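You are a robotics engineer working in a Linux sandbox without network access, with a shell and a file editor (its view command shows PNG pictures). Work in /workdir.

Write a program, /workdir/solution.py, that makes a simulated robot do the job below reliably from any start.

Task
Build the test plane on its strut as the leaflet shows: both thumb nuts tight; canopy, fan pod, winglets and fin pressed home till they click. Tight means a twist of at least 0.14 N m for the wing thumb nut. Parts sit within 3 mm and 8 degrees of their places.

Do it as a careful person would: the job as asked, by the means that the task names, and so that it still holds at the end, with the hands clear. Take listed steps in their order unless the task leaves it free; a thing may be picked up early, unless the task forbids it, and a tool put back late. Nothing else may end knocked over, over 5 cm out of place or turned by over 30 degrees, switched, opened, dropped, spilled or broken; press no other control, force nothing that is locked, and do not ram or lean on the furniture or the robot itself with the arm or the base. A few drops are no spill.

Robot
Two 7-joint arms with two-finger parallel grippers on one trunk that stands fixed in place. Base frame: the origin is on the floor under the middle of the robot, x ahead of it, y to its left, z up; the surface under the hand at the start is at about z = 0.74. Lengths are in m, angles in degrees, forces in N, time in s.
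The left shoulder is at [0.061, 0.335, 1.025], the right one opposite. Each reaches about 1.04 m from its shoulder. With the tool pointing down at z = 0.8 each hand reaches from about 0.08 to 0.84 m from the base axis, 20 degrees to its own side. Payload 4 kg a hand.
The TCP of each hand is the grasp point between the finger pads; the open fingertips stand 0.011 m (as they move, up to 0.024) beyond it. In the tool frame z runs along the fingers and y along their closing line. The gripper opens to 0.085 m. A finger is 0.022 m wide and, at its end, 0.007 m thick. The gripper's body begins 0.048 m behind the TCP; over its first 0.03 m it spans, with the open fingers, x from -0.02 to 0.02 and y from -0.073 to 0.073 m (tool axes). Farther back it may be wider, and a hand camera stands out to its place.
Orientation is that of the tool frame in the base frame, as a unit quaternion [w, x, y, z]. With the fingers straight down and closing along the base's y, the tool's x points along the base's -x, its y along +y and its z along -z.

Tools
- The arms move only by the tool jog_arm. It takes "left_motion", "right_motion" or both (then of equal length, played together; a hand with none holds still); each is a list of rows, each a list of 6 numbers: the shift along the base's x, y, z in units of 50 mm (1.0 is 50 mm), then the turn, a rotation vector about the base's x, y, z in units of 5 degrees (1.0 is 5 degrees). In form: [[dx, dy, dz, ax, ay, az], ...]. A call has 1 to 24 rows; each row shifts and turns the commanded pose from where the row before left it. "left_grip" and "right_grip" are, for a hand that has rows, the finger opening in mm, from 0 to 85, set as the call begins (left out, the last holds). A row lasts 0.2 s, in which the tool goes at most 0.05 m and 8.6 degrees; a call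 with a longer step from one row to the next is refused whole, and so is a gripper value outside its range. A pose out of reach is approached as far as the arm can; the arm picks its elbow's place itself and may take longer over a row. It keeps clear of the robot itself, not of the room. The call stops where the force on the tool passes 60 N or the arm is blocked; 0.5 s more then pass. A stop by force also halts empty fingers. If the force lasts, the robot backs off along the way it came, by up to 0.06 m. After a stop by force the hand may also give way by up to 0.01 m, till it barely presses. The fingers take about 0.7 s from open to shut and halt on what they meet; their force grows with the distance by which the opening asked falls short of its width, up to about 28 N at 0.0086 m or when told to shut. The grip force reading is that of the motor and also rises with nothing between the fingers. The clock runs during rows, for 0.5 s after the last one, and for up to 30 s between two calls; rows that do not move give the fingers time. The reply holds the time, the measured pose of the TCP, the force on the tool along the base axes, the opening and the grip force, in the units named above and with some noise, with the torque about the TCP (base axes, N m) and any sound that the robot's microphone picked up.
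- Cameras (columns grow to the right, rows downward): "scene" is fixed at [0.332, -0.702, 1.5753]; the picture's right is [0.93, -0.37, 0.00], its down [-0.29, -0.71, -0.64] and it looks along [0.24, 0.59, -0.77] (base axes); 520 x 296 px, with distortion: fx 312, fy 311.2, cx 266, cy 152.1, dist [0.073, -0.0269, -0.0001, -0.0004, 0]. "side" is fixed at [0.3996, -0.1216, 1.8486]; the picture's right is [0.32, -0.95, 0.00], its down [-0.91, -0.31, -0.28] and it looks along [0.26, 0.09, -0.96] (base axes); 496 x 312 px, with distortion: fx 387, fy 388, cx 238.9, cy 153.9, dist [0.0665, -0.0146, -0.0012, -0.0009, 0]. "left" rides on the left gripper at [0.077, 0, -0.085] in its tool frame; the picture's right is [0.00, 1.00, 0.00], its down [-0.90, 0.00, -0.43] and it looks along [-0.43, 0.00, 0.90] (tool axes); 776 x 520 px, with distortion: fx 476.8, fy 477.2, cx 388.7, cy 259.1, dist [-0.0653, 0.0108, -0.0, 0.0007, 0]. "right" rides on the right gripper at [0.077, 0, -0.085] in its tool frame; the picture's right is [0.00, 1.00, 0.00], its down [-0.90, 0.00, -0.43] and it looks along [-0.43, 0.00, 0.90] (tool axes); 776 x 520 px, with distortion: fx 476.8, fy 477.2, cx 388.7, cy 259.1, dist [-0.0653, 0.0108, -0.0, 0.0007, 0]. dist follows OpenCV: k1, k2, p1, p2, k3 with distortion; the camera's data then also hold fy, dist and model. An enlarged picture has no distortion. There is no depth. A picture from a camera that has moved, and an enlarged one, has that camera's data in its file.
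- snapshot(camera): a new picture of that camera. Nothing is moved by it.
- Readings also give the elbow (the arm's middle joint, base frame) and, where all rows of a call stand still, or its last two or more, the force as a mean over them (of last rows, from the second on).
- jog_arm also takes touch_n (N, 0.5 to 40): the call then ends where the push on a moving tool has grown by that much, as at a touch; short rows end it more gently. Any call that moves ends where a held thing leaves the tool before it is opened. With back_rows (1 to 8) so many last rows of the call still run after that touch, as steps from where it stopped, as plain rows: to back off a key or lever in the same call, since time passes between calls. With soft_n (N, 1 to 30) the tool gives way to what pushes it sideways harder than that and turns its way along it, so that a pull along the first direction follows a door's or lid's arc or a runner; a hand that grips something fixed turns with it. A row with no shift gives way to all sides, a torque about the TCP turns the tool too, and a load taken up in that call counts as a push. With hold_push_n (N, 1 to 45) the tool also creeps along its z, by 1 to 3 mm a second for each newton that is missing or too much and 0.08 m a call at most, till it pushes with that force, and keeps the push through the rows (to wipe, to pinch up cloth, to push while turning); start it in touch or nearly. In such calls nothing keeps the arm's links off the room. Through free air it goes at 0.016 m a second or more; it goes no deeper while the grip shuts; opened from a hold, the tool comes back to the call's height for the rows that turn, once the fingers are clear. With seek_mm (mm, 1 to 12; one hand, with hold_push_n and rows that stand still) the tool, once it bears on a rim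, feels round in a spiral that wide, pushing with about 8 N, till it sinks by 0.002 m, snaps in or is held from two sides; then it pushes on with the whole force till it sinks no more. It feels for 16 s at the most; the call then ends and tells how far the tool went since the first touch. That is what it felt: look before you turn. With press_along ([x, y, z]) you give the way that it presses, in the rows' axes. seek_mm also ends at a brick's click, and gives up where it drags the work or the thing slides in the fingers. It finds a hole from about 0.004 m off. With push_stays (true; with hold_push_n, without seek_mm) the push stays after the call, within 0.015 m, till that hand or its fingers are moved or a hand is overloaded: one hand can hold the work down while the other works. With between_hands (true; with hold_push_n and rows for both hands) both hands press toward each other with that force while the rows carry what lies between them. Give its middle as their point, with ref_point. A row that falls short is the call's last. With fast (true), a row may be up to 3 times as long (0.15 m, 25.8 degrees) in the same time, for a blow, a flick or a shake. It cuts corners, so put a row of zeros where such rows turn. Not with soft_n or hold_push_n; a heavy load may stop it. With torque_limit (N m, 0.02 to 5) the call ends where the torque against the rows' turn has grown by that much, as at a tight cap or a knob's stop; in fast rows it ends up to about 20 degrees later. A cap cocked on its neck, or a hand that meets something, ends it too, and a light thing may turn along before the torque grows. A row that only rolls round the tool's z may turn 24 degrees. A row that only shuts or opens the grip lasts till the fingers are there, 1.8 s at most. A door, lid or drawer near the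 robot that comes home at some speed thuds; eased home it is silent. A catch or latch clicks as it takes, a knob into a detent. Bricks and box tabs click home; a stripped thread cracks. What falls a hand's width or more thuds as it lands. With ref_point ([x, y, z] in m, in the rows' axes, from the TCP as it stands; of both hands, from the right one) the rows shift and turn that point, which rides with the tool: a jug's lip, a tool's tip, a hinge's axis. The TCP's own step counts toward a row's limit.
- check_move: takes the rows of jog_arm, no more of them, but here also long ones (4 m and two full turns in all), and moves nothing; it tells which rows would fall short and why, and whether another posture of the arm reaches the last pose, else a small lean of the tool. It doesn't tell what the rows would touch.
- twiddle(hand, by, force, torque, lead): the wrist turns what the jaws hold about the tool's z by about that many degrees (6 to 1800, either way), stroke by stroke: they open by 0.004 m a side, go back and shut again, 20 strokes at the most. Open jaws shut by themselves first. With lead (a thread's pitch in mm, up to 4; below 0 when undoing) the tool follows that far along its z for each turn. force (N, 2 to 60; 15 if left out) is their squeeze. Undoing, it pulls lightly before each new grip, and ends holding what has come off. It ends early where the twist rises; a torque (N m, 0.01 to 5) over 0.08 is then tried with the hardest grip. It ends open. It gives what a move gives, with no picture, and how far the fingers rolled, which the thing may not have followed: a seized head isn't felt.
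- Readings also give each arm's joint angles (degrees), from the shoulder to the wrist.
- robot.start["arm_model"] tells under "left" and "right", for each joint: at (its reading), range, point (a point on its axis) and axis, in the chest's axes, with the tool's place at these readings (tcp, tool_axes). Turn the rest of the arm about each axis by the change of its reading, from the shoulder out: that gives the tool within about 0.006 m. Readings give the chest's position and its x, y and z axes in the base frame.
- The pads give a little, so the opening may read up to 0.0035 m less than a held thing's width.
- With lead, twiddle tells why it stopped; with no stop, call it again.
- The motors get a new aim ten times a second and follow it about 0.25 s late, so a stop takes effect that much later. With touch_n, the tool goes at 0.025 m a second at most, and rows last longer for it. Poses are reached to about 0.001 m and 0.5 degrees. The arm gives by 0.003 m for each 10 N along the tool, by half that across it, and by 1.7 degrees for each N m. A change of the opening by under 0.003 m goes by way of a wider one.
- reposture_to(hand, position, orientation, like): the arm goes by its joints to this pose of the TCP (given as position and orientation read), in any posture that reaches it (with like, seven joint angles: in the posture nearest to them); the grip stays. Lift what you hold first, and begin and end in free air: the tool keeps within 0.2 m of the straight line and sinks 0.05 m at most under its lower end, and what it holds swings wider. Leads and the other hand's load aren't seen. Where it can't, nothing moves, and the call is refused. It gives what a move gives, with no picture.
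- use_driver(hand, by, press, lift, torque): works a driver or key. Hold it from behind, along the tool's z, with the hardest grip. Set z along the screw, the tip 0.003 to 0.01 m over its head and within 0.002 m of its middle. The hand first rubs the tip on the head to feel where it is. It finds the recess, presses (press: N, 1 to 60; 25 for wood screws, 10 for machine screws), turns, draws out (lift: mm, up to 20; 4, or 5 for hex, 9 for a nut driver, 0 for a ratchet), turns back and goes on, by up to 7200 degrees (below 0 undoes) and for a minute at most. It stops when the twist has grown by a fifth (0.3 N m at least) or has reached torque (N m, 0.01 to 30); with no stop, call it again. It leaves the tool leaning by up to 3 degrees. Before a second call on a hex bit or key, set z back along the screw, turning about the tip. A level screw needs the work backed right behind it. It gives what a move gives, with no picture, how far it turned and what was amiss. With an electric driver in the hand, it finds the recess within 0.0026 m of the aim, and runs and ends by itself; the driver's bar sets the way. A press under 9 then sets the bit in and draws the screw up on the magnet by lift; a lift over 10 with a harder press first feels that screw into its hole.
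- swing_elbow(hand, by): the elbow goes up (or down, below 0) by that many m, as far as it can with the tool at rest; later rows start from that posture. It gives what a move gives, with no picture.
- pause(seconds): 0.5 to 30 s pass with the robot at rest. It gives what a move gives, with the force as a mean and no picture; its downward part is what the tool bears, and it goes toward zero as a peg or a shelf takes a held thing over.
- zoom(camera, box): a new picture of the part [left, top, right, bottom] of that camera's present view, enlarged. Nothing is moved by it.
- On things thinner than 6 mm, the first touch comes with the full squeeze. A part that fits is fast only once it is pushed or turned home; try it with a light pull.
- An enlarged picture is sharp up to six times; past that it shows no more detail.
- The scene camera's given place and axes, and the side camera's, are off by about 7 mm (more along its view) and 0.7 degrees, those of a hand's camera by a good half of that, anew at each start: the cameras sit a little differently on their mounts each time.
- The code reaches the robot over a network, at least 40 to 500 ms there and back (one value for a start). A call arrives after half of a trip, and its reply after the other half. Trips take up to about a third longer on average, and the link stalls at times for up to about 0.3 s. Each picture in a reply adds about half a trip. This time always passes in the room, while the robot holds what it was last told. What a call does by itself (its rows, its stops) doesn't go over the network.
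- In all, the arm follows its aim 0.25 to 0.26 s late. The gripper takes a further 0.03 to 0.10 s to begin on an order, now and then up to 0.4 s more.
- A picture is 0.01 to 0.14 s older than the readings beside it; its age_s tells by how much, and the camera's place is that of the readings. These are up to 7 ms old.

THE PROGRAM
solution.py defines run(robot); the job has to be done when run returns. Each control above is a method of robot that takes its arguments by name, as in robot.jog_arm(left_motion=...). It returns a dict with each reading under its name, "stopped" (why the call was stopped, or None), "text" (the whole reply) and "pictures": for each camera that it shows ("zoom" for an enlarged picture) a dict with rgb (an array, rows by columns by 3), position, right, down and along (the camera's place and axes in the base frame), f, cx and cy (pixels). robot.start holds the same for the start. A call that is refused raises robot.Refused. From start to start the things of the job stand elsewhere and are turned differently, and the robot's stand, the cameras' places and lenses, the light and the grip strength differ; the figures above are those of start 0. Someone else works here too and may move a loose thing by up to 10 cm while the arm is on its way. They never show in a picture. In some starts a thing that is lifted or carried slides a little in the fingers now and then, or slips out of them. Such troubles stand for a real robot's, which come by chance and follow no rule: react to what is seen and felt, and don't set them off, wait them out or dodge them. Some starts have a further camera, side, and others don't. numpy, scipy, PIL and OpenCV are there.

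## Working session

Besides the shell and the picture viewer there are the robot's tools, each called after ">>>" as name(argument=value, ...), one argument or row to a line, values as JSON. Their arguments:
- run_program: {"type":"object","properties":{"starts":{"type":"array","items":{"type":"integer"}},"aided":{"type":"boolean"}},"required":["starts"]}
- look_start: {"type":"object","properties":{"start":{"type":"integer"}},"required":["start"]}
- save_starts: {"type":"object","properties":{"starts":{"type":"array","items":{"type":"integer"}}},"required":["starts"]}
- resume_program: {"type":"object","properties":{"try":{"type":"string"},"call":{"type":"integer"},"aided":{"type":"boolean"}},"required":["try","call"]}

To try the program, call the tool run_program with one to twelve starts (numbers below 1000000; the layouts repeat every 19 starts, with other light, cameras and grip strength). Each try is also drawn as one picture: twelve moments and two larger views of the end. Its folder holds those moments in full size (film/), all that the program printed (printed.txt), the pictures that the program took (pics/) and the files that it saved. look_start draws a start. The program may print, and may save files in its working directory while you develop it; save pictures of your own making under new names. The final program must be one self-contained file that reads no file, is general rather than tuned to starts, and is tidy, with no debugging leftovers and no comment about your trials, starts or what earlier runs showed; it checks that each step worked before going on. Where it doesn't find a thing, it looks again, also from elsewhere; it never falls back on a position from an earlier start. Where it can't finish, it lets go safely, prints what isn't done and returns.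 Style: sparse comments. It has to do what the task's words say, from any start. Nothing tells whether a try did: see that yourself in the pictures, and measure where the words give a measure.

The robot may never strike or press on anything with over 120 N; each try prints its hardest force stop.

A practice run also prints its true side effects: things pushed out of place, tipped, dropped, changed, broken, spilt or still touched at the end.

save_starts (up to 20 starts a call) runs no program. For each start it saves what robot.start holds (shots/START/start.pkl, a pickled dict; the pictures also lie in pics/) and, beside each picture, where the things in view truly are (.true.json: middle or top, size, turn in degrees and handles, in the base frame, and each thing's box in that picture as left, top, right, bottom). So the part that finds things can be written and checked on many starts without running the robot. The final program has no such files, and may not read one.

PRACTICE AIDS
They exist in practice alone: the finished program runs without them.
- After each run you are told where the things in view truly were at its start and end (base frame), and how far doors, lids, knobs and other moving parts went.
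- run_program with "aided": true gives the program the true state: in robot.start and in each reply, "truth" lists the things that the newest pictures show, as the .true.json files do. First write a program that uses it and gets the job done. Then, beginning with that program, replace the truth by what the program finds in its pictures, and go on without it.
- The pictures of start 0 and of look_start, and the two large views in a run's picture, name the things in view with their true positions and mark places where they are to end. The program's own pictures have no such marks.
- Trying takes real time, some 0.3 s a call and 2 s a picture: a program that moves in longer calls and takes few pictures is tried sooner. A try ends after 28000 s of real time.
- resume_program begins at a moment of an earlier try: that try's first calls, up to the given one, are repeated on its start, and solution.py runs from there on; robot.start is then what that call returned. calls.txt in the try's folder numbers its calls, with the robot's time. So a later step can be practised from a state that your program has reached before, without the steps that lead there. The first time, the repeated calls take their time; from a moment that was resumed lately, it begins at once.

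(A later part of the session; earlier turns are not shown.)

```bash
cd /workdir && cat src/g_build.py
```

```text
# ---------------------------------------------------------------- the job

NUT_WIDTH, TIGHT = 19.7, 0.2


class Dropped(Trouble):
    """The part has left the fingers."""


class Builder:
    def __init__(self, robot):
        self.hands = [Hand(robot, side, robot.start) for side in ("left", "right")]
        self.scene = self.planner = None
        self.wide_views, self.tight = [], set()

    # Looking

    def use(self, hand):
        for other in self.hands:
            if other is not hand and norm(other.aim[:3, 3] - other.home[:3, 3]) > 0.02:
                other.travel([other.home])
        return hand

    def nearer_first(self, point):
        return sorted(self.hands, key=lambda hand: norm(point - hand.shoulder))

    def look(self, target, distance, yaw, lean, hands=None, radius=None):
        """A picture of the target from the side `yaw`, or None if no hand gets there."""
        for hand in hands or self.nearer_first(target):
            T = hand.viewpoint(target, distance, yaw, lean)
            if T is None:
                continue
            if self.planner and self.planner.space(None).gap(steps([T, hand.overhead(T)]), gripper(85), 0, 0.01) < 4 * MM:
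                continue
            self.use(hand).travel([T], grip=85)
            if radius:
                return hand.picture(target, radius)
            self.wide_views.append(hand.picture())
            return self.wide_views[-1]
        return None

    def overviews(self, plane):
        for along, x in ((-0.3, 0.5), (-0.3, 0.77), (0.27, 0.77), (0.27, 0.5)):
            yield np.r_[x, plane[1, 3] + along, TABLE_Z], 0.42, 0, 20

    def survey(self):
        for hand in sorted(self.hands, key=lambda hand: abs(hand.at[1, 3] - hand.shoulder[1])):
            hand.reposture(hand.viewpoint(np.r_[0.62, 0.8 * hand.shoulder[1], TABLE_Z], 0.5, 0, 25.4))
            self.wide_views.append(hand.picture())
        plane = find_fuselage(self.wide_views)
        for y in (0, 0.5, -0.5):
            if plane is None:
                self.look(np.r_[0.62, y, TABLE_Z], 0.42, 0, 20)
                plane = find_fuselage(self.wide_views)
        if plane is None:
            raise Trouble("the fuselage is not to be seen")
        fits, overviews = [], list(self.overviews(plane))
        for hand in self.hands[::-1]:
            for overview in [o for o in overviews if self.nearer_first(o[0])[0] is hand]:
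                self.look(*overview)
            for yaw, distance in ((-125, 0.3), (-45, 0.19), (45, 0.3), (125, 0.19)):
                self.look(plane[:3, 3], distance, heading(plane[:3, 3] - hand.shoulder) + yaw, 0, [hand])
            fits.append(calibrate([view for view in self.wide_views if view.mount is hand.mount], plane))
        if min(fit.score for fit in fits) < 0.4:
            raise Trouble("the cameras' pictures do not fit the fuselage")
        plane = shifted(fits[0].T, (fits[1].T - fits[0].T)[:3, 3] / 2)
        for hand, fit in zip(self.hands[::-1], fits):
            hand.offset = (fit.T - plane)[:3, 3] * [1, 1, 0]
            hand.aim = shifted(hand.aim, -hand.offset)
            for view in self.wide_views:
                if view.mount is hand.mount:
                    view.stated = shifted(view.stated, -hand.offset)
        scene = self.scene = Scene(plane, leaflet())
        scene.find_rack(self.wide_views)
        for part in scene.parts[::-1]:
            scene.find_racked(part, self.wide_views)
        for part in scene.parts:
            if part.kind in ASKEW:
                scene.recognise(part, self.wide_views)
        self.map_floor()
        self.planner = Planner(scene, self.hands)

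    def map_floor(self):
        self.scene.floor = Floor(self.wide_views, self.scene.things() + self.scene.traces)

    def lookouts(self, near):
        plane = self.scene.plane
        if near is not None:
            for yaw in (0, 90, -90):
                yield np.r_[near[:2], TABLE_Z], 0.3, yaw, 15 * (not yaw)
        yield from self.overviews(plane)
        for yaw, along in itertools.product((180, 90, -90, 0), (-0.15, 0.1)):
            yield apply(plane, [along, 0, -DECK_HEIGHT]), 0.3, yaw, -15
        for x, along in itertools.product((0.36, 0.92), (-0.45, -0.15, 0.15, 0.4)):
            yield np.r_[x, plane[1, 3] + along, TABLE_Z], 0.36, 0, 20

    def search(self, part):
        """Looks for a lost part where it was last, then everywhere."""
        scene, views, place = self.scene, [], self.planner.place_for(part)
        seat = scene.seat(place)
        if part.last_seen is not None and norm((seat[:3, 3] - part.last_seen)[:2]) < 0.05:
            if self.sits(part, place, shifted(seat, EZ * place.short * (part.kind == "thumb nut"))) and not place.clicks:
                scene.fill(place, part)
            if part.T is not None:
                return None
        for lookout in self.lookouts(part.last_seen):
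            view = self.look(*lookout)
            views += [view] * (view is not None)
            if view and scene.rack is None:
                scene.find_rack(views)
            if view and len(views) > 1:
                scene.find_racked(part, views)
                for fallen in (False, True):
                    if part.T is None and (fallen or part.kind in ASKEW):
                        scene.recognise(part, views[-4:], fallen)
            if part.T is not None:
                return self.map_floor()
        raise Trouble(f"the {part.kind} is not to be found")

    def close_views(self, part, side, lean, share=0.7):
        """Enlarged views of the part, first from one side of it and the opposite one, then from others."""
        others, distance, taken = self.scene.things([part]), 0.2 + 0.6 * part.shape.radius, []
        for more, yaw in itertools.product((0, 15), (0, 180, 25, 155, -25, 205, 60, 120, -60, 240)):
            for hand in self.nearer_first(part.centre):
                T = hand.viewpoint(part.centre, distance, heading(side) + yaw, lean + more)
                if T is None:
                    continue
                hand.lens.stated = T @ CAMERA_IN_TOOL
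                if all(angle(hand.lens.T[:3, 2], view.T[:3, 2]) > 25 for view in taken) and \
                        shown_share(hand.lens, part.shape, part.T, others) > share:
                    view = self.look(part.centre, distance, heading(side) + yaw, lean + more, [hand], part.shape.radius + 0.01)
                    if view:
                        taken.append(view)
                        yield view
                        break

    def study(self, part):
        """Sees from its flanks which end of the canopy slopes more, or how a wing or tailplane leans."""
        scene, canopy, views = self.scene, part.kind == "canopy", []
        for view in self.close_views(part, part.T[:3, int(canopy)], -25 if canopy else -5):
            views.append(view)
            if canopy or len(views) > 1:
                best, other = scene.either_end(part, part.T, views, [2, 1.5, 1, 0.7] if canopy else [6, 4, 3, 2, 1.5, 1, 0.7])
                if best.score < 0.3:
                    part.lose(part.centre)
                    raise Trouble(f"the {part.kind} has moved")
                if best.score > other.score + 0.08 / len(views) or not canopy:
                    scene.settle(part, best.T, views)
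                    part.studied = True
                    return

    # Handling

    def carry(self, hand, width, way_in, way_out=()):
        try:
            hand.travel(way_in, way_out)
        finally:
            self.still_held(hand, width)

    def still_held(self, hand, width):
        if hand.opening < max(1.5, width / 2 - 3) or "left the tool" in (hand.reply["stopped"] or ""):
            raise Dropped("a part slipped out of the fingers")

    def leave(self, hand, way):
        """Opens the fingers and withdraws them."""
        hand.grip(max(way.opening, hand.opening + 7))
        shift = (hand.at - way.poses[0])[:3, 3]
        hand.follow([(hand.within_reach(shifted(T, shift)), 20 * MM) for T in way.poses[1:]])

    def pick(self, part, move):
        """Takes the part; gives the poses by which it is to be lifted."""
        hand, (way, out), planned, grasp = self.use(move.hand), move.pick, part.T, move.grasp
        hand.travel(way.poses[-1:], grip=way.opening)
        if not self.scene.check(part, hand.picture(part.centre, part.shape.radius + 0.02)):
            part.lose(part.centre)
            raise Trouble(f"the {part.kind} has moved")
        distance, turning = apart(planned, part.T)
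        if distance > 4 * MM or turning > 5:
            raise Trouble(f"the {part.kind} lies otherwise than planned")
        goal, *poses = [hand.within_reach(part.T @ inv(planned) @ T, 3 * MM) for T in way.poses]
        gap = self.scene.floor.gap_under(apply(goal, gripper(round(grasp.width)).corners))
        goal = shifted(goal, EZ * np.clip(0.4 * MM - gap, 0, 2 * MM))
        near = shifted(goal, 5 * MM * unit((poses[0] - goal)[:3, 3]))
        reached = (hand.follow([(T, 8 * MM) for T in poses[-2::-1] + [near]], rest=0, touch_n=4)
                   and hand.line(goal, 2.5 * MM, rest=0, touch_n=4))
        if reached:
            hand.home_in(goal, 1.1 * MM)
            hand.jog([STILL] * 3, 0)
        least = grasp.width if grasp.square else min(pinch[1] for pinch in PINCHES[part.kind])
        if not reached or not max(1.5, least - 3.5) < hand.opening < grasp.width + (3 if grasp.square else 6):
            hand.grip(way.opening)
            hand.follow([(T, 20 * MM) for T in poses])
            part.lose(part.centre)
            raise Trouble(f"the fingers missed the {part.kind}")
        shift = (hand.at - out.poses[0])[:3, 3]
        return [hand.within_reach(pose(T[:3, 3] + shift, hand.aim[:3, :3]), 3 * MM) for T in out.poses[1:]]

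    def in_hand(self, hand, part, hold, view):
        """The part's pose in the tool frame as the view shows it, and whether it has slid."""
        axes, T = np.kron(np.eye(2), hand.at[:3, :3]), hand.at @ hold
        pitch = 0.05 if part.kind in PROPPED else 0.01
        fit = fit_edges([view], part.shape, T, axes * [1.5e-3, 5e-4, 2e-4, 0.004, pitch, 0.004], [2.5, 1.5, 1, 0.7, 0.5])
        starts = [shifted(T, -EZ * drop * MM) for drop in (0, 4, 8)]
        starts += [turned(T, turn(hand.at[:3, 1], a), hand.at[:3, 3]) for a in (10, -10, 20, -20)]
        loose = max((fit_edges([view], part.shape, start, axes * [5e-4, 5e-4, 3e-3, 0.006, 0.1, 0.006], [4, 3, 2, 1.5, 1, 0.7, 0.5])
                     for start in starts), key=lambda fit: fit.score * min(fit.count, 40))
        distance, turning = apart(fit.T, loose.T)
        slid = loose.score > fit.score + 0.1 and loose.count > 0.6 * fit.count and (distance > 1.2 * MM or turning > 3)
        return inv(hand.at) @ (loose if slid else fit).T, slid

    def lower(self, part, move):
        """Sets the held part down at the move's goal."""
        hand, goal = move.hand, move.goal @ inv(part.hold)
        if hand.line(shifted(goal, 6 * MM * EZ), 5 * MM, rest=0, touch_n=2):
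            hand.line(shifted(goal, -2 * MM * EZ), 1.5 * MM, touch_n=1.5)
        self.still_held(hand, move.grasp.width)
        self.leave(hand, move.put[0])
        self.scene.settle(part, move.landing, [], part.depth)
        view = hand.picture(part.centre, part.shape.radius + 0.03)
        if not (move.grasp.square and self.scene.check(part, view)):
            studied, before = part.studied, part.T
            part.lose(part.centre)
            self.scene.recognise(part, [view])
            if studied and part.kind == "canopy" and part.T is not None:
                half_turn = turned(part.T, turn(EZ, 180), part.centre)
                part.T, part.studied = min(part.T, half_turn, key=lambda T: apart(T, before)[1]), True

    def set_down(self, part, move):
        if move.grasp.square:
            view = move.hand.picture(apply(move.hand.at @ part.hold, part.shape.middle), part.shape.radius + 0.02)
            part.hold = self.in_hand(move.hand, part, part.hold, view)[0]
        part.depth = 0.0
        self.lower(part, move)

    def aim_at(self, part, place, move):
        """Measures the held part against its place; gives the pose of the tool that seats it, and the way up."""
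        hand, scene = move.hand, self.scene
        between = (apply(hand.at @ part.hold, part.shape.middle) + scene.seat(place)[:3, 3]) / 2
        view = hand.picture(between, max(part.shape.radius, 0.04) + 0.02)
        hold, slid = self.in_hand(hand, part, part.hold, view)
        seat = shifted(scene.aligned(place, view, [(part.shape, hand.at @ hold)]) @ place.T, place.short * EZ) @ move.offset
        if slid:
            part.hold, space = hold, self.planner.space(part)
            if hand.spare(seat @ inv(hold)) < 2 * MM or not space.open_way(hand, move.goal @ inv(hold), move.grasp.width, (8,)):
                raise Trouble(f"the {part.kind} has slid too far in the fingers")
        return seat @ inv(hold), seat[:3, 2]

    def insert(self, part, place, move):
        """Brings the held part into its place; gives the pose of the tool that seats it, and the way up."""
        hand, travel = move.hand, place.depth - place.short
        for attempt in range(3):
            if attempt:
                hand.line(hand.within_reach(shifted(hand.aim, 15 * MM * EZ), 3 * MM), 10 * MM)
                self.still_held(hand, move.grasp.width)
            goal, up = self.aim_at(part, place, move)
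            for feel in (False, True):
                hand.line(shifted(goal, (travel + 2.5 * MM) * up), 10 * MM, rest=0)
                self.still_held(hand, move.grasp.width)
                hand.line(shifted(goal, -2 * MM * up * (not place.short)), 2.5 * MM, touch_n=4)
                self.still_held(hand, move.grasp.width)
                if feel and (hand.at - goal)[:3, 3] @ up > 0.6 * travel:
                    hand.push(-up, 8, seek_mm=2.5)
                    self.still_held(hand, move.grasp.width)
                if (hand.at - goal)[:3, 3] @ up < 0.6 * travel:
                    return goal, up
        hand.line(hand.within_reach(shifted(hand.aim, 15 * MM * EZ), 3 * MM), 10 * MM)
        raise Trouble(f"the {part.kind} does not go into its place")

    def is_fast(self, hand, up):
        """Tries the held part with a light pull."""
        start = hand.aim
        hand.line(shifted(hand.at, 5 * MM * up), 0.5 * MM, touch_n=3)
        fast = hand.force @ up < -2
        hand.line(start, 1.5 * MM)
        return fast

    def press_home(self, part, place, move, home, up):
        """Presses the held part until it is home, lets go and looks at it."""
        hand = move.hand
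        for force in (10, 18, 26) if place.clicks else (8,):
            if not home:
                hand.push(-up, force)
                home = not place.clicks or "snap" in hand.heard or self.is_fast(hand, up)
        self.leave(hand, move.put[0])
        seat = self.scene.seat(place) @ pose(R=turn(EZ, heading(move.offset[:3, 0])))
        if not (self.sits(part, place, shifted(seat, EZ * place.short * (part.kind == "thumb nut")), hand) and home):
            raise Trouble(f"the {part.kind} is not home")
        self.scene.fill(place, part)

    def mount(self, part, place, move):
        hand = move.hand
        hand.heard.clear()
        goal, up = self.insert(part, place, move)
        self.press_home(part, place, move, "snap" in hand.heard if place.clicks else (hand.at - goal)[:3, 3] @ up < 1.5 * MM, up)

    def sits(self, part, place, T, hand=None):
        """Measures the part against its base, first from where the hand is; tells whether it is at T."""
        self.scene.settle(part, T, [], place.depth)
        first = [hand.picture(part.centre, max(part.shape.radius, 0.04) + 0.02)] if hand else []
        best = None
        for view in itertools.chain(first, itertools.islice(self.close_views(part, T[:3, 1], 0, 0.3), 2)):
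            found = self.scene.in_place(part, place, view)
            best = found if found is not None else best
            if found is not None and apart(found, T)[0] < 2.2 * MM and angle(found[:3, 2], T[:3, 2]) < 6:
                part.T = found
                return True
        part.T = best
        if best is None:
            part.lose(T[:3, 3])
        return False

    def shift(self, part, place, move):
        hand, width = move.hand, move.grasp.width
        way_out = self.pick(part, move)
        start, hold = part.T, inv(hand.at) @ part.T
        if place.clicks and move.offset is not None and apart(start, move.goal)[0] < 5 * MM and self.is_fast(hand, EZ):
            return self.press_home(part, place, move, True, EZ)
        if move.grasp.square:
            hold = turned(hold, swing(hold[:3, :3] @ move.grasp.T[:3, 1], EY), np.zeros(3))
            hold = shifted(hold, -EY * (hold @ move.grasp.T)[1, 3])
        part.T, part.hold = None, hold
        try:
            try:
                self.carry(hand, width, move.put[1].poses[:0:-1], way_out)
                if move.offset is None:
                    self.set_down(part, move)
                else:
                    self.mount(part, place, move)
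            except Trouble as trouble:
                if part.T is None and hand.holding and not isinstance(trouble, Dropped):
                    self.carry(hand, width, move.pick[1].poses[:0:-1])
                    self.lower(part, Move(hand, move.grasp, move.pick, start, move.pick, 0))
                raise
        except Dropped:
            part.lose(hand.at[:3, 3])
            raise

    def tighten(self, place):
        nut, seat = self.scene.filled[place], self.scene.seat(place)
        options, height = [], max((nut.T - seat)[2, 3], 0)
        for hand, tilt in itertools.product(self.hands, np.arange(0, 6, 0.5)):
            arm = seat[:3, 3] - hand.shoulder
            R = turn(unit(cross(arm, EZ)), tilt) @ turn(EZ, heading(arm)) @ UPRIGHT
            T = pose(seat[:3, 3] + 5.5 * MM * EZ - tip_beyond(NUT_WIDTH) * MM * R[:, 2], R)
            options.append((hand.strain(shifted(T, height * EZ)) + tilt, hand, T))
        _, hand, low = min(options, key=lambda option: option[0])
        wide, light, tight = NUT_WIDTH + 6.5, NUT_WIDTH - 3.5, False
        back = low @ pose(R=turn(EZ, -90))
        self.use(hand).travel([hand.within_reach(shifted(back, 0.035 * EZ))], grip=wide + 4)
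        if not hand.line(shifted(back, height * EZ), 5 * MM, touch_n=4):
            hand.line(hand.within_reach(shifted(back, 0.06 * EZ)))
            raise Trouble("the fingers do not get round the thumb nut")
        for stroke in range(30):
            hand.home_in(shifted(back, height * EZ), 0.9 * MM)
            if not hand.roll(180, light, torque_limit=0.06) or stroke > 14:
                hand.grip(wide)
                hand.line(shifted(low, height * EZ))
                tight = hand.twist(TIGHT)
            height = max(height - THREAD_PITCH / 2, 0)
            if tight:
                break
            hand.roll(-90 - (heading((inv(low) @ hand.aim)[:3, 0]) + 135) % 360 + 135, wide)
        hand.line(hand.within_reach(shifted(hand.at, 0.06 * EZ)))
        if not (self.sits(nut, place, seat, hand) and tight):
            if nut.T is None:
                self.scene.empty(place)
            raise Trouble("a thumb nut does not get tight")
        self.tight.add(place)

    def step(self, place):
        """One move towards filling the place."""
        scene = self.scene
        parts = [p for p in scene.parts if p.kind == place.kind and not p.mounted]
        for part in scene.parts:
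            if part.T is None and (part in parts or place.kind in PROPPED):
                self.search(part)
        if place in scene.filled:
            return
        if place.kind in PROPPED | {"canopy"} and not parts[0].studied:
            self.study(parts[0])
        if place.kind == "canopy" and not parts[0].studied:
            choice = parts[0], self.planner.relay(parts[0], place)
        else:
            choice = self.planner.choose(place)
        if not choice or not choice[1]:
            parts[0].lose(parts[0].centre)
            raise Trouble(f"no way to take the {place.kind}")
        self.shift(choice[0], place, choice[1])

    def next_task(self):
        nuts = [place for place in self.scene.places if place.kind == "thumb nut"]
        for place in self.scene.places:
            if place not in self.scene.filled:
                return self.step, place
            for nut in nuts[::-1] if place is nuts[-1] else ():
                if nut not in self.tight:
                    return self.tighten, nut
        return None

    def build(self):
        tries = collections.Counter()
        while task := self.next_task():
            tries[task] += 1
            if tries[task] > 10:
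                raise Trouble(f"the {task[1].kind} does not get done")
            try:
                task[0](task[1])
            except Trouble as trouble:
                print("Trying again:", trouble)


def run(robot):
    builder = Builder(robot)
    try:
        builder.survey()
        builder.build()
        print("The test plane is built.")
    except (Trouble, robot.Refused) as error:
        print("Not finished:", error)
    builder.use(None)
```

```bash
cd /workdir && cat dbg.py mk.sh ed.py dev.py; cat sim_plan.py allplan.sh; ls; ls runs; nproc
```

```text
# ======== development only
import pickle, os, time, glob, sys, traceback
from PIL import Image
def desc(T): return f"{np.round(T[:3,3]*1000,1)} {np.round(Rotation.from_matrix(T[:3,:3]).as_euler('ZYX',degrees=True),1)}"
np.set_printoptions(suppress=True,linewidth=200)
FAILS=collections.Counter(); MOST_FAILS=3; LOG=None; TRUTH=[None]; NC=[0]; NP=[0]; TT=[0]
def log(*a): print(*a,file=LOG,flush=True)
class Wrap:
    def __init__(s,r): s.r=r; s.start=r.start; s.Refused=r.Refused
    def __getattr__(s,n):
        f=getattr(s.r,n)
        def g(**k):
            NC[0]+=1; r=f(**k)
            if n in('snapshot','zoom'): TRUTH[0]=r.get('truth'); return r
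            side=k.get('hand') or ('left' if 'left_motion' in k else 'right'); TT[0]=r['t']
            ex=[l for l in r['text'].split('\n') if not l.startswith(('left_','right_','chest','t:','left j','right j'))]
            ex=[l.replace('the commanded pose is now the measured one','').replace("the commanded pose now lies on the row's line, as far along as the tool got",'').replace('the force on the tool changed by as much as was asked','TOUCH') for l in ex]
            o={a:(len(b) if 'motion' in a else np.round(b,2).tolist() if a!='hand' else '') for a,b in k.items() if a not in('like','orientation','position','hand')}
            w,x,y,z=r[side+'_orientation']; R=Rotation.from_quat([x,y,z,w]).as_matrix()
            log(f"#{NC[0]} t{r['t']:.0f} {n[:4]} {side[0]}",' '.join(f"{a.split('_')[-1] if a.startswith(side) else a}={b}" for a,b in o.items()),'->',np.round(np.array(r[side+'_position'])*1000,1),f"tilt{angle(R[:,2],-EZ):.0f}",'F',r[side+'_ft_force'],f"w{r[side+'_grip_width']*1000:.1f}",'J',np.round(r[side+'_joint angles'])[[2,6]],*ex)
            return r
        return g
_picture=Hand.picture
def picture(self,target=None,radius=0.0):
    v=_picture(self,target,radius); NP[0]+=1; v.name=f'v{NC[0]:03d}'
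    Image.fromarray(v.rgb).save(v.name+'.jpg',quality=93)
    pickle.dump(dict(position=v.stated[:3,3],right=v.stated[:3,0],down=v.stated[:3,1],along=v.stated[:3,2],f=v.f[0],fy=v.f[1],cx=v.c[0],cy=v.c[1],dist=v.dist,mount=v.mount.copy(),tool=self.at,opening=self.opening,side=self.side,truth=TRUTH[0]),open(v.name+'.pk','wb'))
    log(f'#{NC[0]} picture',v.name,'zoom' if target is not None else 'wide'); return v
Hand.picture=picture
_fit=fit_edges; FITS=[]
def kind_of(shape): return next((k for k,s in SHAPES.items() if s is shape),'fuselage' if shape is FUSELAGE else 'rack' if shape is RACK else 'joined')
def fit_edges(views,shape,T,*a,**k):
    f=_fit(views,shape,T,*a,**k); who=[sys._getframe(i).f_code.co_name for i in (1,2,3)]
    if who[0]=='<genexpr>' and who[1]=='in_hand': return f
    if 'recognise' not in who and 'find_rack' not in who:
        d=inv(T)@f.T
        log('   fit',who[who[0]=='refit'],kind_of(shape),f'score {f.score:.2f} n{f.count}','moved',np.round(d[:3,3]*1000,1),np.round(rotvec(d[:3,:3]),1))
        FITS.append((views[0].name,kind_of(shape),T,f.T,who[who[0]=='refit'])); pickle.dump(FITS,open('fits.pk','wb'))
    return f
_like=likeness
def likeness(*a,**k):
    r=_like(*a,**k)
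    if sys._getframe(1).f_code.co_name in('check','in_place','find_racked'): log('   alike',round(r[0],2),round(r[1]/MM**2))
    return r
_rec=Scene.recognise
def recognise(self,part,views,*a,**k):
    t=time.process_time(); r=_rec(self,part,views,*a,**k); log('  recognise',part.kind,len(views),a,k,part.T is not None and desc(part.T),f'{time.process_time()-t:.1f}s'); return r
Scene.recognise=recognise
_shift=Builder.shift
def shift(self,part,place,move):
    t=lambda w:f"{angle(w.poses[0][:3,2],-EZ):.0f}"
    log('== MOVE',part.kind,move.hand.side,'relay' if move.offset is None else f'mount roll{angle(move.offset[:3,2],EZ):.0f}',f'w{move.grasp.width:.0f} sq{move.grasp.square} tilt {t(move.pick[0])}/{t(move.put[0])} cost {move.cost:.1f} from',desc(part.T),'to',desc(move.goal))
    try: return _shift(self,part,place,move)
    except Trouble as e: log('!! TROUBLE',e); raise
Builder.shift=shift
_ver=Builder.sits
def sits(self,part,place,*a,**k):
    r=_ver(self,part,place,*a,**k)
    log('== SITS' if r else '!! NOT SITS',part.kind,part.T is not None and desc(inv(self.scene.seat(place))@part.T),truth_of(part.kind,self.scene.seat(place)[:3,3])); return r
Builder.sits=sits
TRUE_NAMES={'battery':'flight battery','servo':'tail servo','wing':'main wing','fin':'tail fin','thumb nut':'wing thumb nut'}
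def truth_of(kind,near):
    ts=[t for t in TRUTH[0] or [] if t['name']==TRUE_NAMES.get(kind,kind)]
    if not ts: return None
    t=min(ts,key=lambda t:norm(np.array(t['centre'])-near)); return t['centre'],t['yaw'],t['tilt']
_inh=Builder.in_hand
def in_hand(self,hand,part,hold,view):
    h,slid=_inh(self,hand,part,hold,view); d=h@inv(hold); c=apply(hold,part.shape.middle)
    t=truth_of(part.kind,apply(hand.at,c)); e=t and (np.round((apply(inv(hand.at),np.array(t[0])-hand.offset)-c)*1000,1).tolist(),t[2],round(angle((hand.at@hold)[:3,2],EZ)))
    log('   hold',part.kind,'!! SLID' if slid else '',np.round((apply(d,c)-c)*1000,1),np.round(rotvec(d[:3,:3]),1),'true',e)
    if slid: FITS.append((view.name,part.kind,hand.at@hold,hand.at@h,'slid'))
    return h,slid
Builder.in_hand=in_hand
def save(b):
    sc=b.scene; ix=lambda p:sc.parts.index(p)
    pickle.dump(dict(plane=sc.plane,rack=sc.rack,floor=(sc.floor.bare,sc.floor.top.astype(np.float16)),parts=[{k:v for k,v in p.__dict__.items() if k not in('shape','views')} for p in sc.parts],filled={sc.places.index(pl):ix(p) for pl,p in sc.filled.items()},tight=[sc.places.index(p) for p in b.tight],hands=[(h.mount,h.offset,h.aim) for h in b.hands],traces=[(kind_of(s),T) for s,T in sc.traces]),open(f'state{NC[0]:03d}.pk','wb'))
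    log('-- state',NC[0])
_step=Builder.step
def step(self,place):
    if STOP_AT and place.kind==STOP_AT: raise SystemExit
    save(self)
    try: return _step(self,place)
    except Trouble as e:
        log('!! step',e); FAILS[place]+=1+2*('not to be found' in str(e))
        if FAILS[place]>=MOST_FAILS: raise SystemExit
        raise
Builder.step=step
_tighten=Builder.tighten
def tighten(self,place):
    save(self); log('== TIGHTEN')
    try: return _tighten(self,place)
    except Trouble as e:
        log('!! tighten',e); FAILS[place]+=1
        if FAILS[place]>=MOST_FAILS: raise SystemExit
        raise
Builder.tighten=tighten
def restore(b,path):
    d=pickle.load(open(path,'rb')); sc=b.scene=Scene(d['plane'],leaflet()); sc.rack=d['rack']
    sc.floor=Floor([],[]); sc.floor.bare=d['floor'][0]; sc.floor.top=np.where(d['floor'][1]<0.745,TABLE_Z,d['floor'][1].astype(float))
    for p,x in zip(sc.parts,d['parts']): p.__dict__.update(x)
    sc.filled={sc.places[i]:sc.parts[j] for i,j in d['filled'].items()}; b.tight={sc.places[i] for i in d['tight']}
    sc.traces=[(SHAPES[k],T) for k,T in d['traces']]
    for h,(m,o,a) in zip(b.hands,d['hands']): h.mount[:]=m; h.offset=o; h.take(h.reply); h.aim=h.at
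    b.planner=Planner(sc,b.hands); b.map_floor=lambda:None
_run=run; _init=Hand.__init__
def run(robot):
    global LOG
    LOG=open('log.txt','w'); robot=Wrap(robot)
    if RESUME:
        folder,call=RESUME; NC[0]=call
        st=pickle.load(open(f"/workdir/shots/{int(folder.split('start')[1])%19}/start.pkl",'rb'))
        Hand.__init__=lambda s,r,side,start:_init(s,r,side,st)
        Builder.survey=lambda b:restore(b,f'/workdir/runs/{folder}/state{call:03d}.pk')
    try: _run(robot)
    except SystemExit: print('stopped on purpose')
    except Exception: log(traceback.format_exc()); print(traceback.format_exc()[-600:])
    print('sim time',TT[0],'calls',NC[0],'pictures',NP[0],'cpu',round(time.process_time()))
#!/bin/bash
# mk.sh [RESUME expr] [STOP_AT expr] [extra files]
cd /workdir; r=${1:-None}; s=${2:-None}; shift; shift; (cat src/*.py dbg.py; echo "RESUME=$r; STOP_AT=$s"; cat /dev/null "$@") > solution.py; python3 -c "import solution"; python3 -m pyflakes solution.py 2>/dev/null | head; date
def sub(f,a,b):
    f='/workdir/'+f
    s=open(f).read(); assert s.count(a)==1,(f,a[:60],s.count(a)); open(f,'w').write(s.replace(a,b))
def cut(f,a,z,b):
    """replace from a up to (not including) z"""
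    f='/workdir/'+f
    s=open(f).read(); assert s.count(a)==1,(f,a[:60],s.count(a)); i=s.index(a); j=s.index(z,i+1) if z else len(s); open(f,'w').write(s[:i]+b+s[j:])
import os; os.environ['OMP_NUM_THREADS']=os.environ['OPENBLAS_NUM_THREADS']='1'
import glob,pickle,sys,time
from PIL import Image, ImageDraw
def load(upto='z'):
    g={}
    src=''.join(open(f).read() for f in sorted(glob.glob('/workdir/src/*.py')) if f.split('/')[-1][0]<=upto)
    (not os.path.exists('/workdir/_all.py') or open('/workdir/_all.py').read()!=src) and open('/workdir/_all.py','w').write(src)
load()
from _all import *
def pk(f): return pickle.load(open(f,'rb'))
def overlay(view,items,crop=True,size=600,others=(),gain=1.3):
    pts=[]
    for shape,T in items:
        s=shape.seen_edges(apply(inv(T),view.T[:3,3])); X=apply(T,shape.at[s]); X=X[~view.hidden(X,others)]
        pts.append(view.project(X))
    pts=np.vstack(pts)
    if crop and len(pts): lo=np.maximum(pts.min(0)-12,0).astype(int); hi=np.minimum(pts.max(0)+12,view.size).astype(int)
    else: lo=np.zeros(2,int); hi=view.size
    sc=size/max(hi-lo)
    im=Image.fromarray(np.clip(view.rgb[lo[1]:hi[1],lo[0]:hi[0]]*float(gain),0,255).astype(np.uint8)).resize(tuple(((hi-lo)*sc).astype(int)),Image.BICUBIC)
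    d=ImageDraw.Draw(im)
    for p in (pts-lo+0.5)*sc-0.5: d.rectangle([p[0]-0.5,p[1]-0.5,p[0]+0.5,p[1]+0.5],fill=(255,0,255))
    return im
def stack(ims,out='/workdir/pics/m.png',cols=3):
    W=max(i.width for i in ims); rows=[ims[i:i+cols] for i in range(0,len(ims),cols)]
    im=Image.new('RGB',(max(sum(i.width for i in r) for r in rows),sum(max(i.height for i in r) for r in rows))); y=0
    for r in rows:
        x=0
        for i in r: im.paste(i,(x,y)); x+=i.width
        y+=max(i.height for i in r)
    im.save(out)
def desc(T): return f"{np.round(T[:3,3]*1000,2)} ypr {np.round(Rotation.from_matrix(T[:3,:3]).as_euler('ZYX',degrees=True),2)}"
def rect(view,T,ra,rb,res=0.1,grid=5,gain=1.3):
    """picture rectified on the xy plane of pose T (mm)"""
    A=np.arange(ra[0],ra[1],res); B=np.arange(rb[1],rb[0],-res)
    X=np.stack(np.broadcast_arrays(A[None,:],B[:,None],0.),-1)*MM
    uv=view.project(apply(T,X)).astype(np.float32)
    im=Image.fromarray(np.clip(cv2.remap(view.rgb,uv[...,0],uv[...,1],cv2.INTER_CUBIC)*gain,0,255).astype(np.uint8))
    d=ImageDraw.Draw(im)
    for g in np.arange(np.ceil(ra[0]/grid),ra[1]/grid)*grid:
        x=(g-ra[0])/res; d.text((x-3,0),f'{g:.0f}',fill=(255,255,0))
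        for h in np.arange(np.ceil(rb[0]/grid),rb[1]/grid)*grid:
            y=(rb[1]-h)/res; d.line([x-2,y,x+2,y],fill=(255,0,255)); d.line([x,y-2,x,y+2],fill=(255,0,255))
    for h in np.arange(np.ceil(rb[0]/grid),rb[1]/grid)*grid: d.text((0,(rb[1]-h)/res-5),f'{h:.0f}',fill=(255,255,0))
    return im
def fit_dims(build,P,groups,reach=1.0,free=None,prior=1.5):
    """one Gauss-Newton step on the dimensions P; groups: (views,T)"""
    from scipy.spatial import cKDTree
    shape=build(**P); keys=[k for k in P if free is None or k in free]
    D=[]
    for k in keys:
        s2=build(**{**P,k:P[k]+0.02})
        key=lambda s:np.c_[s.at*1000,3*np.abs(s.along),2*(s.n1+s.n2)]
        j=cKDTree(key(s2)).query(key(shape))[1]
        d=(s2.at[j]-shape.at); d-=s2.along[j]*(d*s2.along[j]).sum(1)[:,None]; d/=0.02
        d[norm(d)>3*MM]=0; D.append(d)
    rows=[]; n=len(keys); ng=len(groups)
    for gi,(views,T,slack) in enumerate(groups):
        for v in views:
            e=find_edges(v,shape,T,reach*MM)
            if e is None: continue
            J=np.stack([((v.project(e["at"]+1e-4*a)-e["pixels"])*e["normal"]).sum(1) for a in np.eye(3)],1)/1e-4/e['scale']
            A=np.zeros((len(J),n+6*ng))
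            A[:,:n]=np.stack([((d[e['seen']]@T[:3,:3].T)*J).sum(1) for d in D],1)*prior
            A[:,n+6*gi:n+6*gi+6]=np.c_[J,np.cross(e['at']-T[:3,3],J)]*slack
            rows.append(np.c_[A,e['offset']/e['scale'],e['strength']])
    rows=np.vstack(rows); A,r,s=rows[:,:-2],rows[:,-2],rows[:,-1]; step=np.zeros(A.shape[1])
    for width in np.array([.8,.5,.35,.3,.3])*reach*MM:
        w=s/(1+((r-A@step)/width)**2)**2/(0.5*MM)**2
        step=np.linalg.solve(A.T@(A*w[:,None])+np.eye(len(step)),A.T@(w*r))
    return {**P,**{k:round(float(P[k]+prior*step[i]),2) for i,k in enumerate(keys)}}
def fingers(pic):
    R=Rotation.from_quat(np.roll(pic['quat'],-1)).as_matrix()
    return [(FING,pose(pic['tcp'],R))]
FING=Shape([box(15,(39,60),(-60,14)),box(15,(-60,-39),(-60,14))])
import json
NAMES={'nose weight':'nose weight','flight battery':'battery','receiver':'receiver','tail servo':'servo','main wing':'wing','tailplane':'tailplane','aerial':'aerial','canopy':'canopy','fan pod':'fan pod','tail fin':'fin','wing thumb nut':'thumb nut','winglet':'winglet'}
def load_views(folder,pat='*'):
    mounts={'left':np.eye(4),'right':np.eye(4)}; V={}
    for f in sorted(glob.glob(f'{folder}/{pat}.pkl')):
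        n=f.split('/')[-1][:-4]
        if not n.startswith(('left','right')): continue
        d=pk(f); v=View(d,mounts[n.split('_')[0]]); v.tool=d['tool']; v.blockers=[(gripper(round(d['opening']),False),d['tool'])]; V[n]=v
    return V
def true_things(s):
    best=[]
    for f in glob.glob(f'/workdir/shots/{s%19}/pics/*.true.json'):
        t=json.load(open(f))['things']
        if len(t)>len(best): best=t
    out=[]
    for t in best:
        if t['name'] in NAMES:
            n=NAMES[t['name']]; R=turn(EZ,t['yaw']+180); out.append((n,pose(np.array(t['centre'])-R@SHAPES[n].middle,R),t['tilt']))
    fin=[t for t in best if 'fin' in t['name']][0]['centre']
    return out,pose([fin[0]+0.04,fin[1]+0.278,0.82],turn(EZ,90))
def run_view(folder,name):
    d=pk(f'/workdir/runs/{folder}/{name}.pk'); d['rgb']=np.array(Image.open(f'/workdir/runs/{folder}/{name}.jpg'))
    v=View(d,d['mount']); v.blockers=[(gripper(round(d['opening']),False),d['tool'])]; v.tool=d['tool']; v.name=name; return v
def run_fits(folder,name): return [f for f in pk(f'/workdir/runs/{folder}/fits.pk') if f[0]==name]
def shape_of(k): return FUSELAGE if k in('joined','fuselage') else RACK if k=='rack' else SHAPES[k]
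def survey_of(folder):
    st=pk(sorted(glob.glob(f'/workdir/runs/{folder}/state*.pk'))[0]); first=int(sorted(glob.glob(f'/workdir/runs/{folder}/state*.pk'))[0][-6:-3]); V=[]
    for f in sorted(glob.glob(f'/workdir/runs/{folder}/v*.pk')):
        n=f.split('/')[-1][:-3]
        if int(n[1:])<=first:
            v=run_view(folder,n); m,o,_=st['hands'][pk(f)['side']=='right']; v.mount=m; v.stated=shifted(v.stated,-o); V.append(v)
    return st,V
def scene_of(st):
    sc=Scene(st['plane'],leaflet()); sc.rack=st['rack']
    sc.floor=Floor([],[]); sc.floor.bare=st['floor'][0]; sc.floor.top=np.where(st['floor'][1]<0.745,TABLE_Z,st['floor'][1].astype(float))
    for p,x in zip(sc.parts,st['parts']): p.__dict__.update(x)
    sc.filled={sc.places[i]:sc.parts[j] for i,j in st['filled'].items()}; return sc
from dev import *
class FakeRobot:
    def __init__(s,start): s.start=start
def fake_floor(F):
    fl=Floor([],[]); P=apply(inv(F),fl.points)/MM; x,y=P[...,0],P[...,1]
    mat=(np.abs(y)<405)&(x<580)&(x>-900)
    taken=~mat|((np.abs(x)<205)&(y<-200))
    for cx,cy,a,b in((268,87,24,7),(268,-87,24,7),(359,41,17,5),(359,-41,17,5)): taken|=(np.abs(x-cx)<a)&(np.abs(y-cy)<b)
    taken|=(x<-645)&(np.abs(y)<120)
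    fl.bare=~taken&(fl.points[...,0]>0.3); fl.raise_over(taken); return fl
def world(s):
    parts,F=true_things(s); st=pk(f'shots/{s}/start.pkl'); robot=FakeRobot(st)
    hands=[Hand(robot,side,st) for side in('left','right')]
    sc=Scene(F,leaflet()); sc.floor=fake_floor(F); sc.rack=F@pose([-0.276,0.04,-0.08])
    for p,(_,slot) in zip(sc.parts[-4:],RACK_SLOTS): p.T=sc.rack@slot; p.depth=RACK_DEPTH
    if s==5: parts.append(('thumb nut',pose([0.718,0.188,0.74]),0))
    for n,T,tl in parts:
        p=[p for p in sc.parts if p.kind==n and p.T is None]
        if not p: continue
        if tl>0:
            T=turned(T,turn(T[:3,1],tl*{(2,'tailplane'):-1}.get((s,n),1)),apply(T,p[0].shape.middle)); T=shifted(T,EZ*max(0,0.74-apply(T,p[0].shape.corners)[:,2].min()))
        else: T=shifted(T,EZ*((0.74 if T[2,3]<0.748 else 0.754)-T[2,3]))
        p[0].T=T
    return sc,hands
def tell(m,part): 
    t=lambda w:f"{angle(w.poses[0][:3,2],-EZ):.0f}"
    return f"{m.hand.side[0]}{'' if m.offset is not None else '>relay'} w{m.grasp.width:.0f} {t(m.pick[0])}/{t(m.put[0])}"+(f" roll{angle(m.offset[:3,2],EZ):.0f}" if m.offset is not None and m.offset[2,2]<0.9999 else '')+f" c{m.cost:.1f}"+('*' if len(m.pick[1].poses)>2 else '')
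def play(sc,hands):
    pl=Planner(sc,hands); out=[]
    for place in sc.places:
        for k in range(6):
            c=pl.choose(place)
            if not c: out.append(place.kind.upper()+' FAIL'); break
            p,m=c
            if m.cost>1.5 or m.offset is None: out.append(p.kind+' '+tell(m,p)+('' if m.grasp.square else ' skew'))
            p.T=m.landing
            if m.offset is not None: break
        if not c or m.offset is None: p=[p for p in sc.parts if p.kind==place.kind and not p.mounted][0]
        p.T=sc.seat(place); p.mounted=True; sc.filled[place]=p
    return ' | '.join(out)
if __name__=='__main__':
  for s in map(int,sys.argv[1].split(',')) if len(sys.argv)>1 else range(19):
    t0=time.time(); out=play(*world(s)); print(s,f'{time.time()-t0:.0f}s',out,flush=True)
python3 -c "import dev"
timeout 560 python3 sim_plan.py 0,1,2,3,4,5,6,7,8 > /tmp/a.txt 2>&1 &
timeout 560 python3 sim_plan.py 9,10,11,12,13,14,15,16,17,18 > /tmp/b.txt 2>&1; wait; cat /tmp/a.txt /tmp/b.txt
_all.py
allplan.sh
colours.pkl
dbg.py
dbg_plan.py
dev.py
e4.py
e5.py
e6.py
e7.py
e8.py
ed.py
exp_lib.py
exp_lib2.py
f1.pkl
f1.py
f2.pkl
f2.py
f3.py
f4.py
f5.py
g1.py
g2.py
g3.py
h1.py
h2.py
h3.py
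h4.py
h5.py
h6.py
h7.py
k1.py
k2.py
k3.py
lay.py
mk.sh
mont.py
old
pics
runs
shots
show.py
sim_plan.py
solution.py
src
start0
t5.py
tab.py
v1.py
v2.py
002_start1
003_start0
004_start0
005_start0
006_start0
007_start0
008_start7
009_start7
010_start7
011_start7
012_start7
013_start7
014_start7
015_start7
016_start7
017_start7
018_start12
018_start2
018_start5
018_start8
019_start3
020_start3
021_start3
022_start0
022_start16
022_start2
022_start7
023_start3
024_start19
024_start21
024_start26
024_start29
2
```

```bash
cd /workdir && grep -n -B4 -A1 'left the tool\|slipped' runs/0{18,19,20,21,22,23,24}*/log.txt | cut -c1-230 | head -60; grep -l 'thud' runs/*/log.txt
```

```text
runs/020_start3/log.txt-374-   alike 0.88 373
runs/020_start3/log.txt-375-#242 t553 jog_ l touch_n=4 motion=12 -> [419.2 178.9 768.2] tilt0 F [0.4, 0.5, 0.4] w33.9 J [-2. 65.]
runs/020_start3/log.txt-376-#243 t554 jog_ l motion=1 grip=0.0 -> [419.2 179.  768.2] tilt0 F [-0.3, -0.1, -0.1] w20.1 J [-2. 65.]
runs/020_start3/log.txt-377-#244 t555 jog_ l motion=1 -> [419.2 179.  768.2] tilt0 F [-0.1, 0.0, -0.1] w20.1 J [-2. 65.]
runs/020_start3/log.txt:378:#245 t559 jog_ l motion=24 -> [565.9  11.2 968.5] tilt0 F [-0.2, -1.0, -1.6] w0.0 J [ 15. -16.] heard: thud stopped in row 20 (left hand): the held thing left the tool; the commanded pose is now the mea
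runs/020_start3/log.txt:379:!! TROUBLE a part slipped out of the fingers
runs/020_start3/log.txt:380:!! step a part slipped out of the fingers
runs/020_start3/log.txt-381--- state 245
--
runs/024_start21/log.txt-100-   alike 0.96 1474
runs/024_start21/log.txt-101-#65 t171 jog_ l touch_n=4 motion=9 -> [600.7  67.  786. ] tilt0 F [-0.7, 0.4, 0.3] w36.8 J [13. -8.]
runs/024_start21/log.txt-102-#66 t172 jog_ l touch_n=4 motion=2 -> [600.5  68.  781.2] tilt0 F [-0.7, 0.1, -0.4] w36.8 J [13. -8.]
runs/024_start21/log.txt-103-#67 t174 jog_ l motion=3 grip=0.0 -> [600.6  68.  781.3] tilt0 F [0.5, -0.5, 1.0] w22.7 J [13. -8.]
runs/024_start21/log.txt:104:#68 t177 jog_ l motion=18 -> [600.7 100.8 972.1] tilt1 F [0.1, -0.3, 0.6] w0.0 J [14. -2.] stopped in row 10 (left hand): the held thing left the tool; 
runs/024_start21/log.txt:105:!! TROUBLE a part slipped out of the fingers
runs/024_start21/log.txt:106:!! step a part slipped out of the fingers
runs/024_start21/log.txt-107--- state 68
runs/020_start3/log.txtgrep: runs/018*/log.txt: No such file or directory
grep: runs/023*/log.txt: No such file or directory
```

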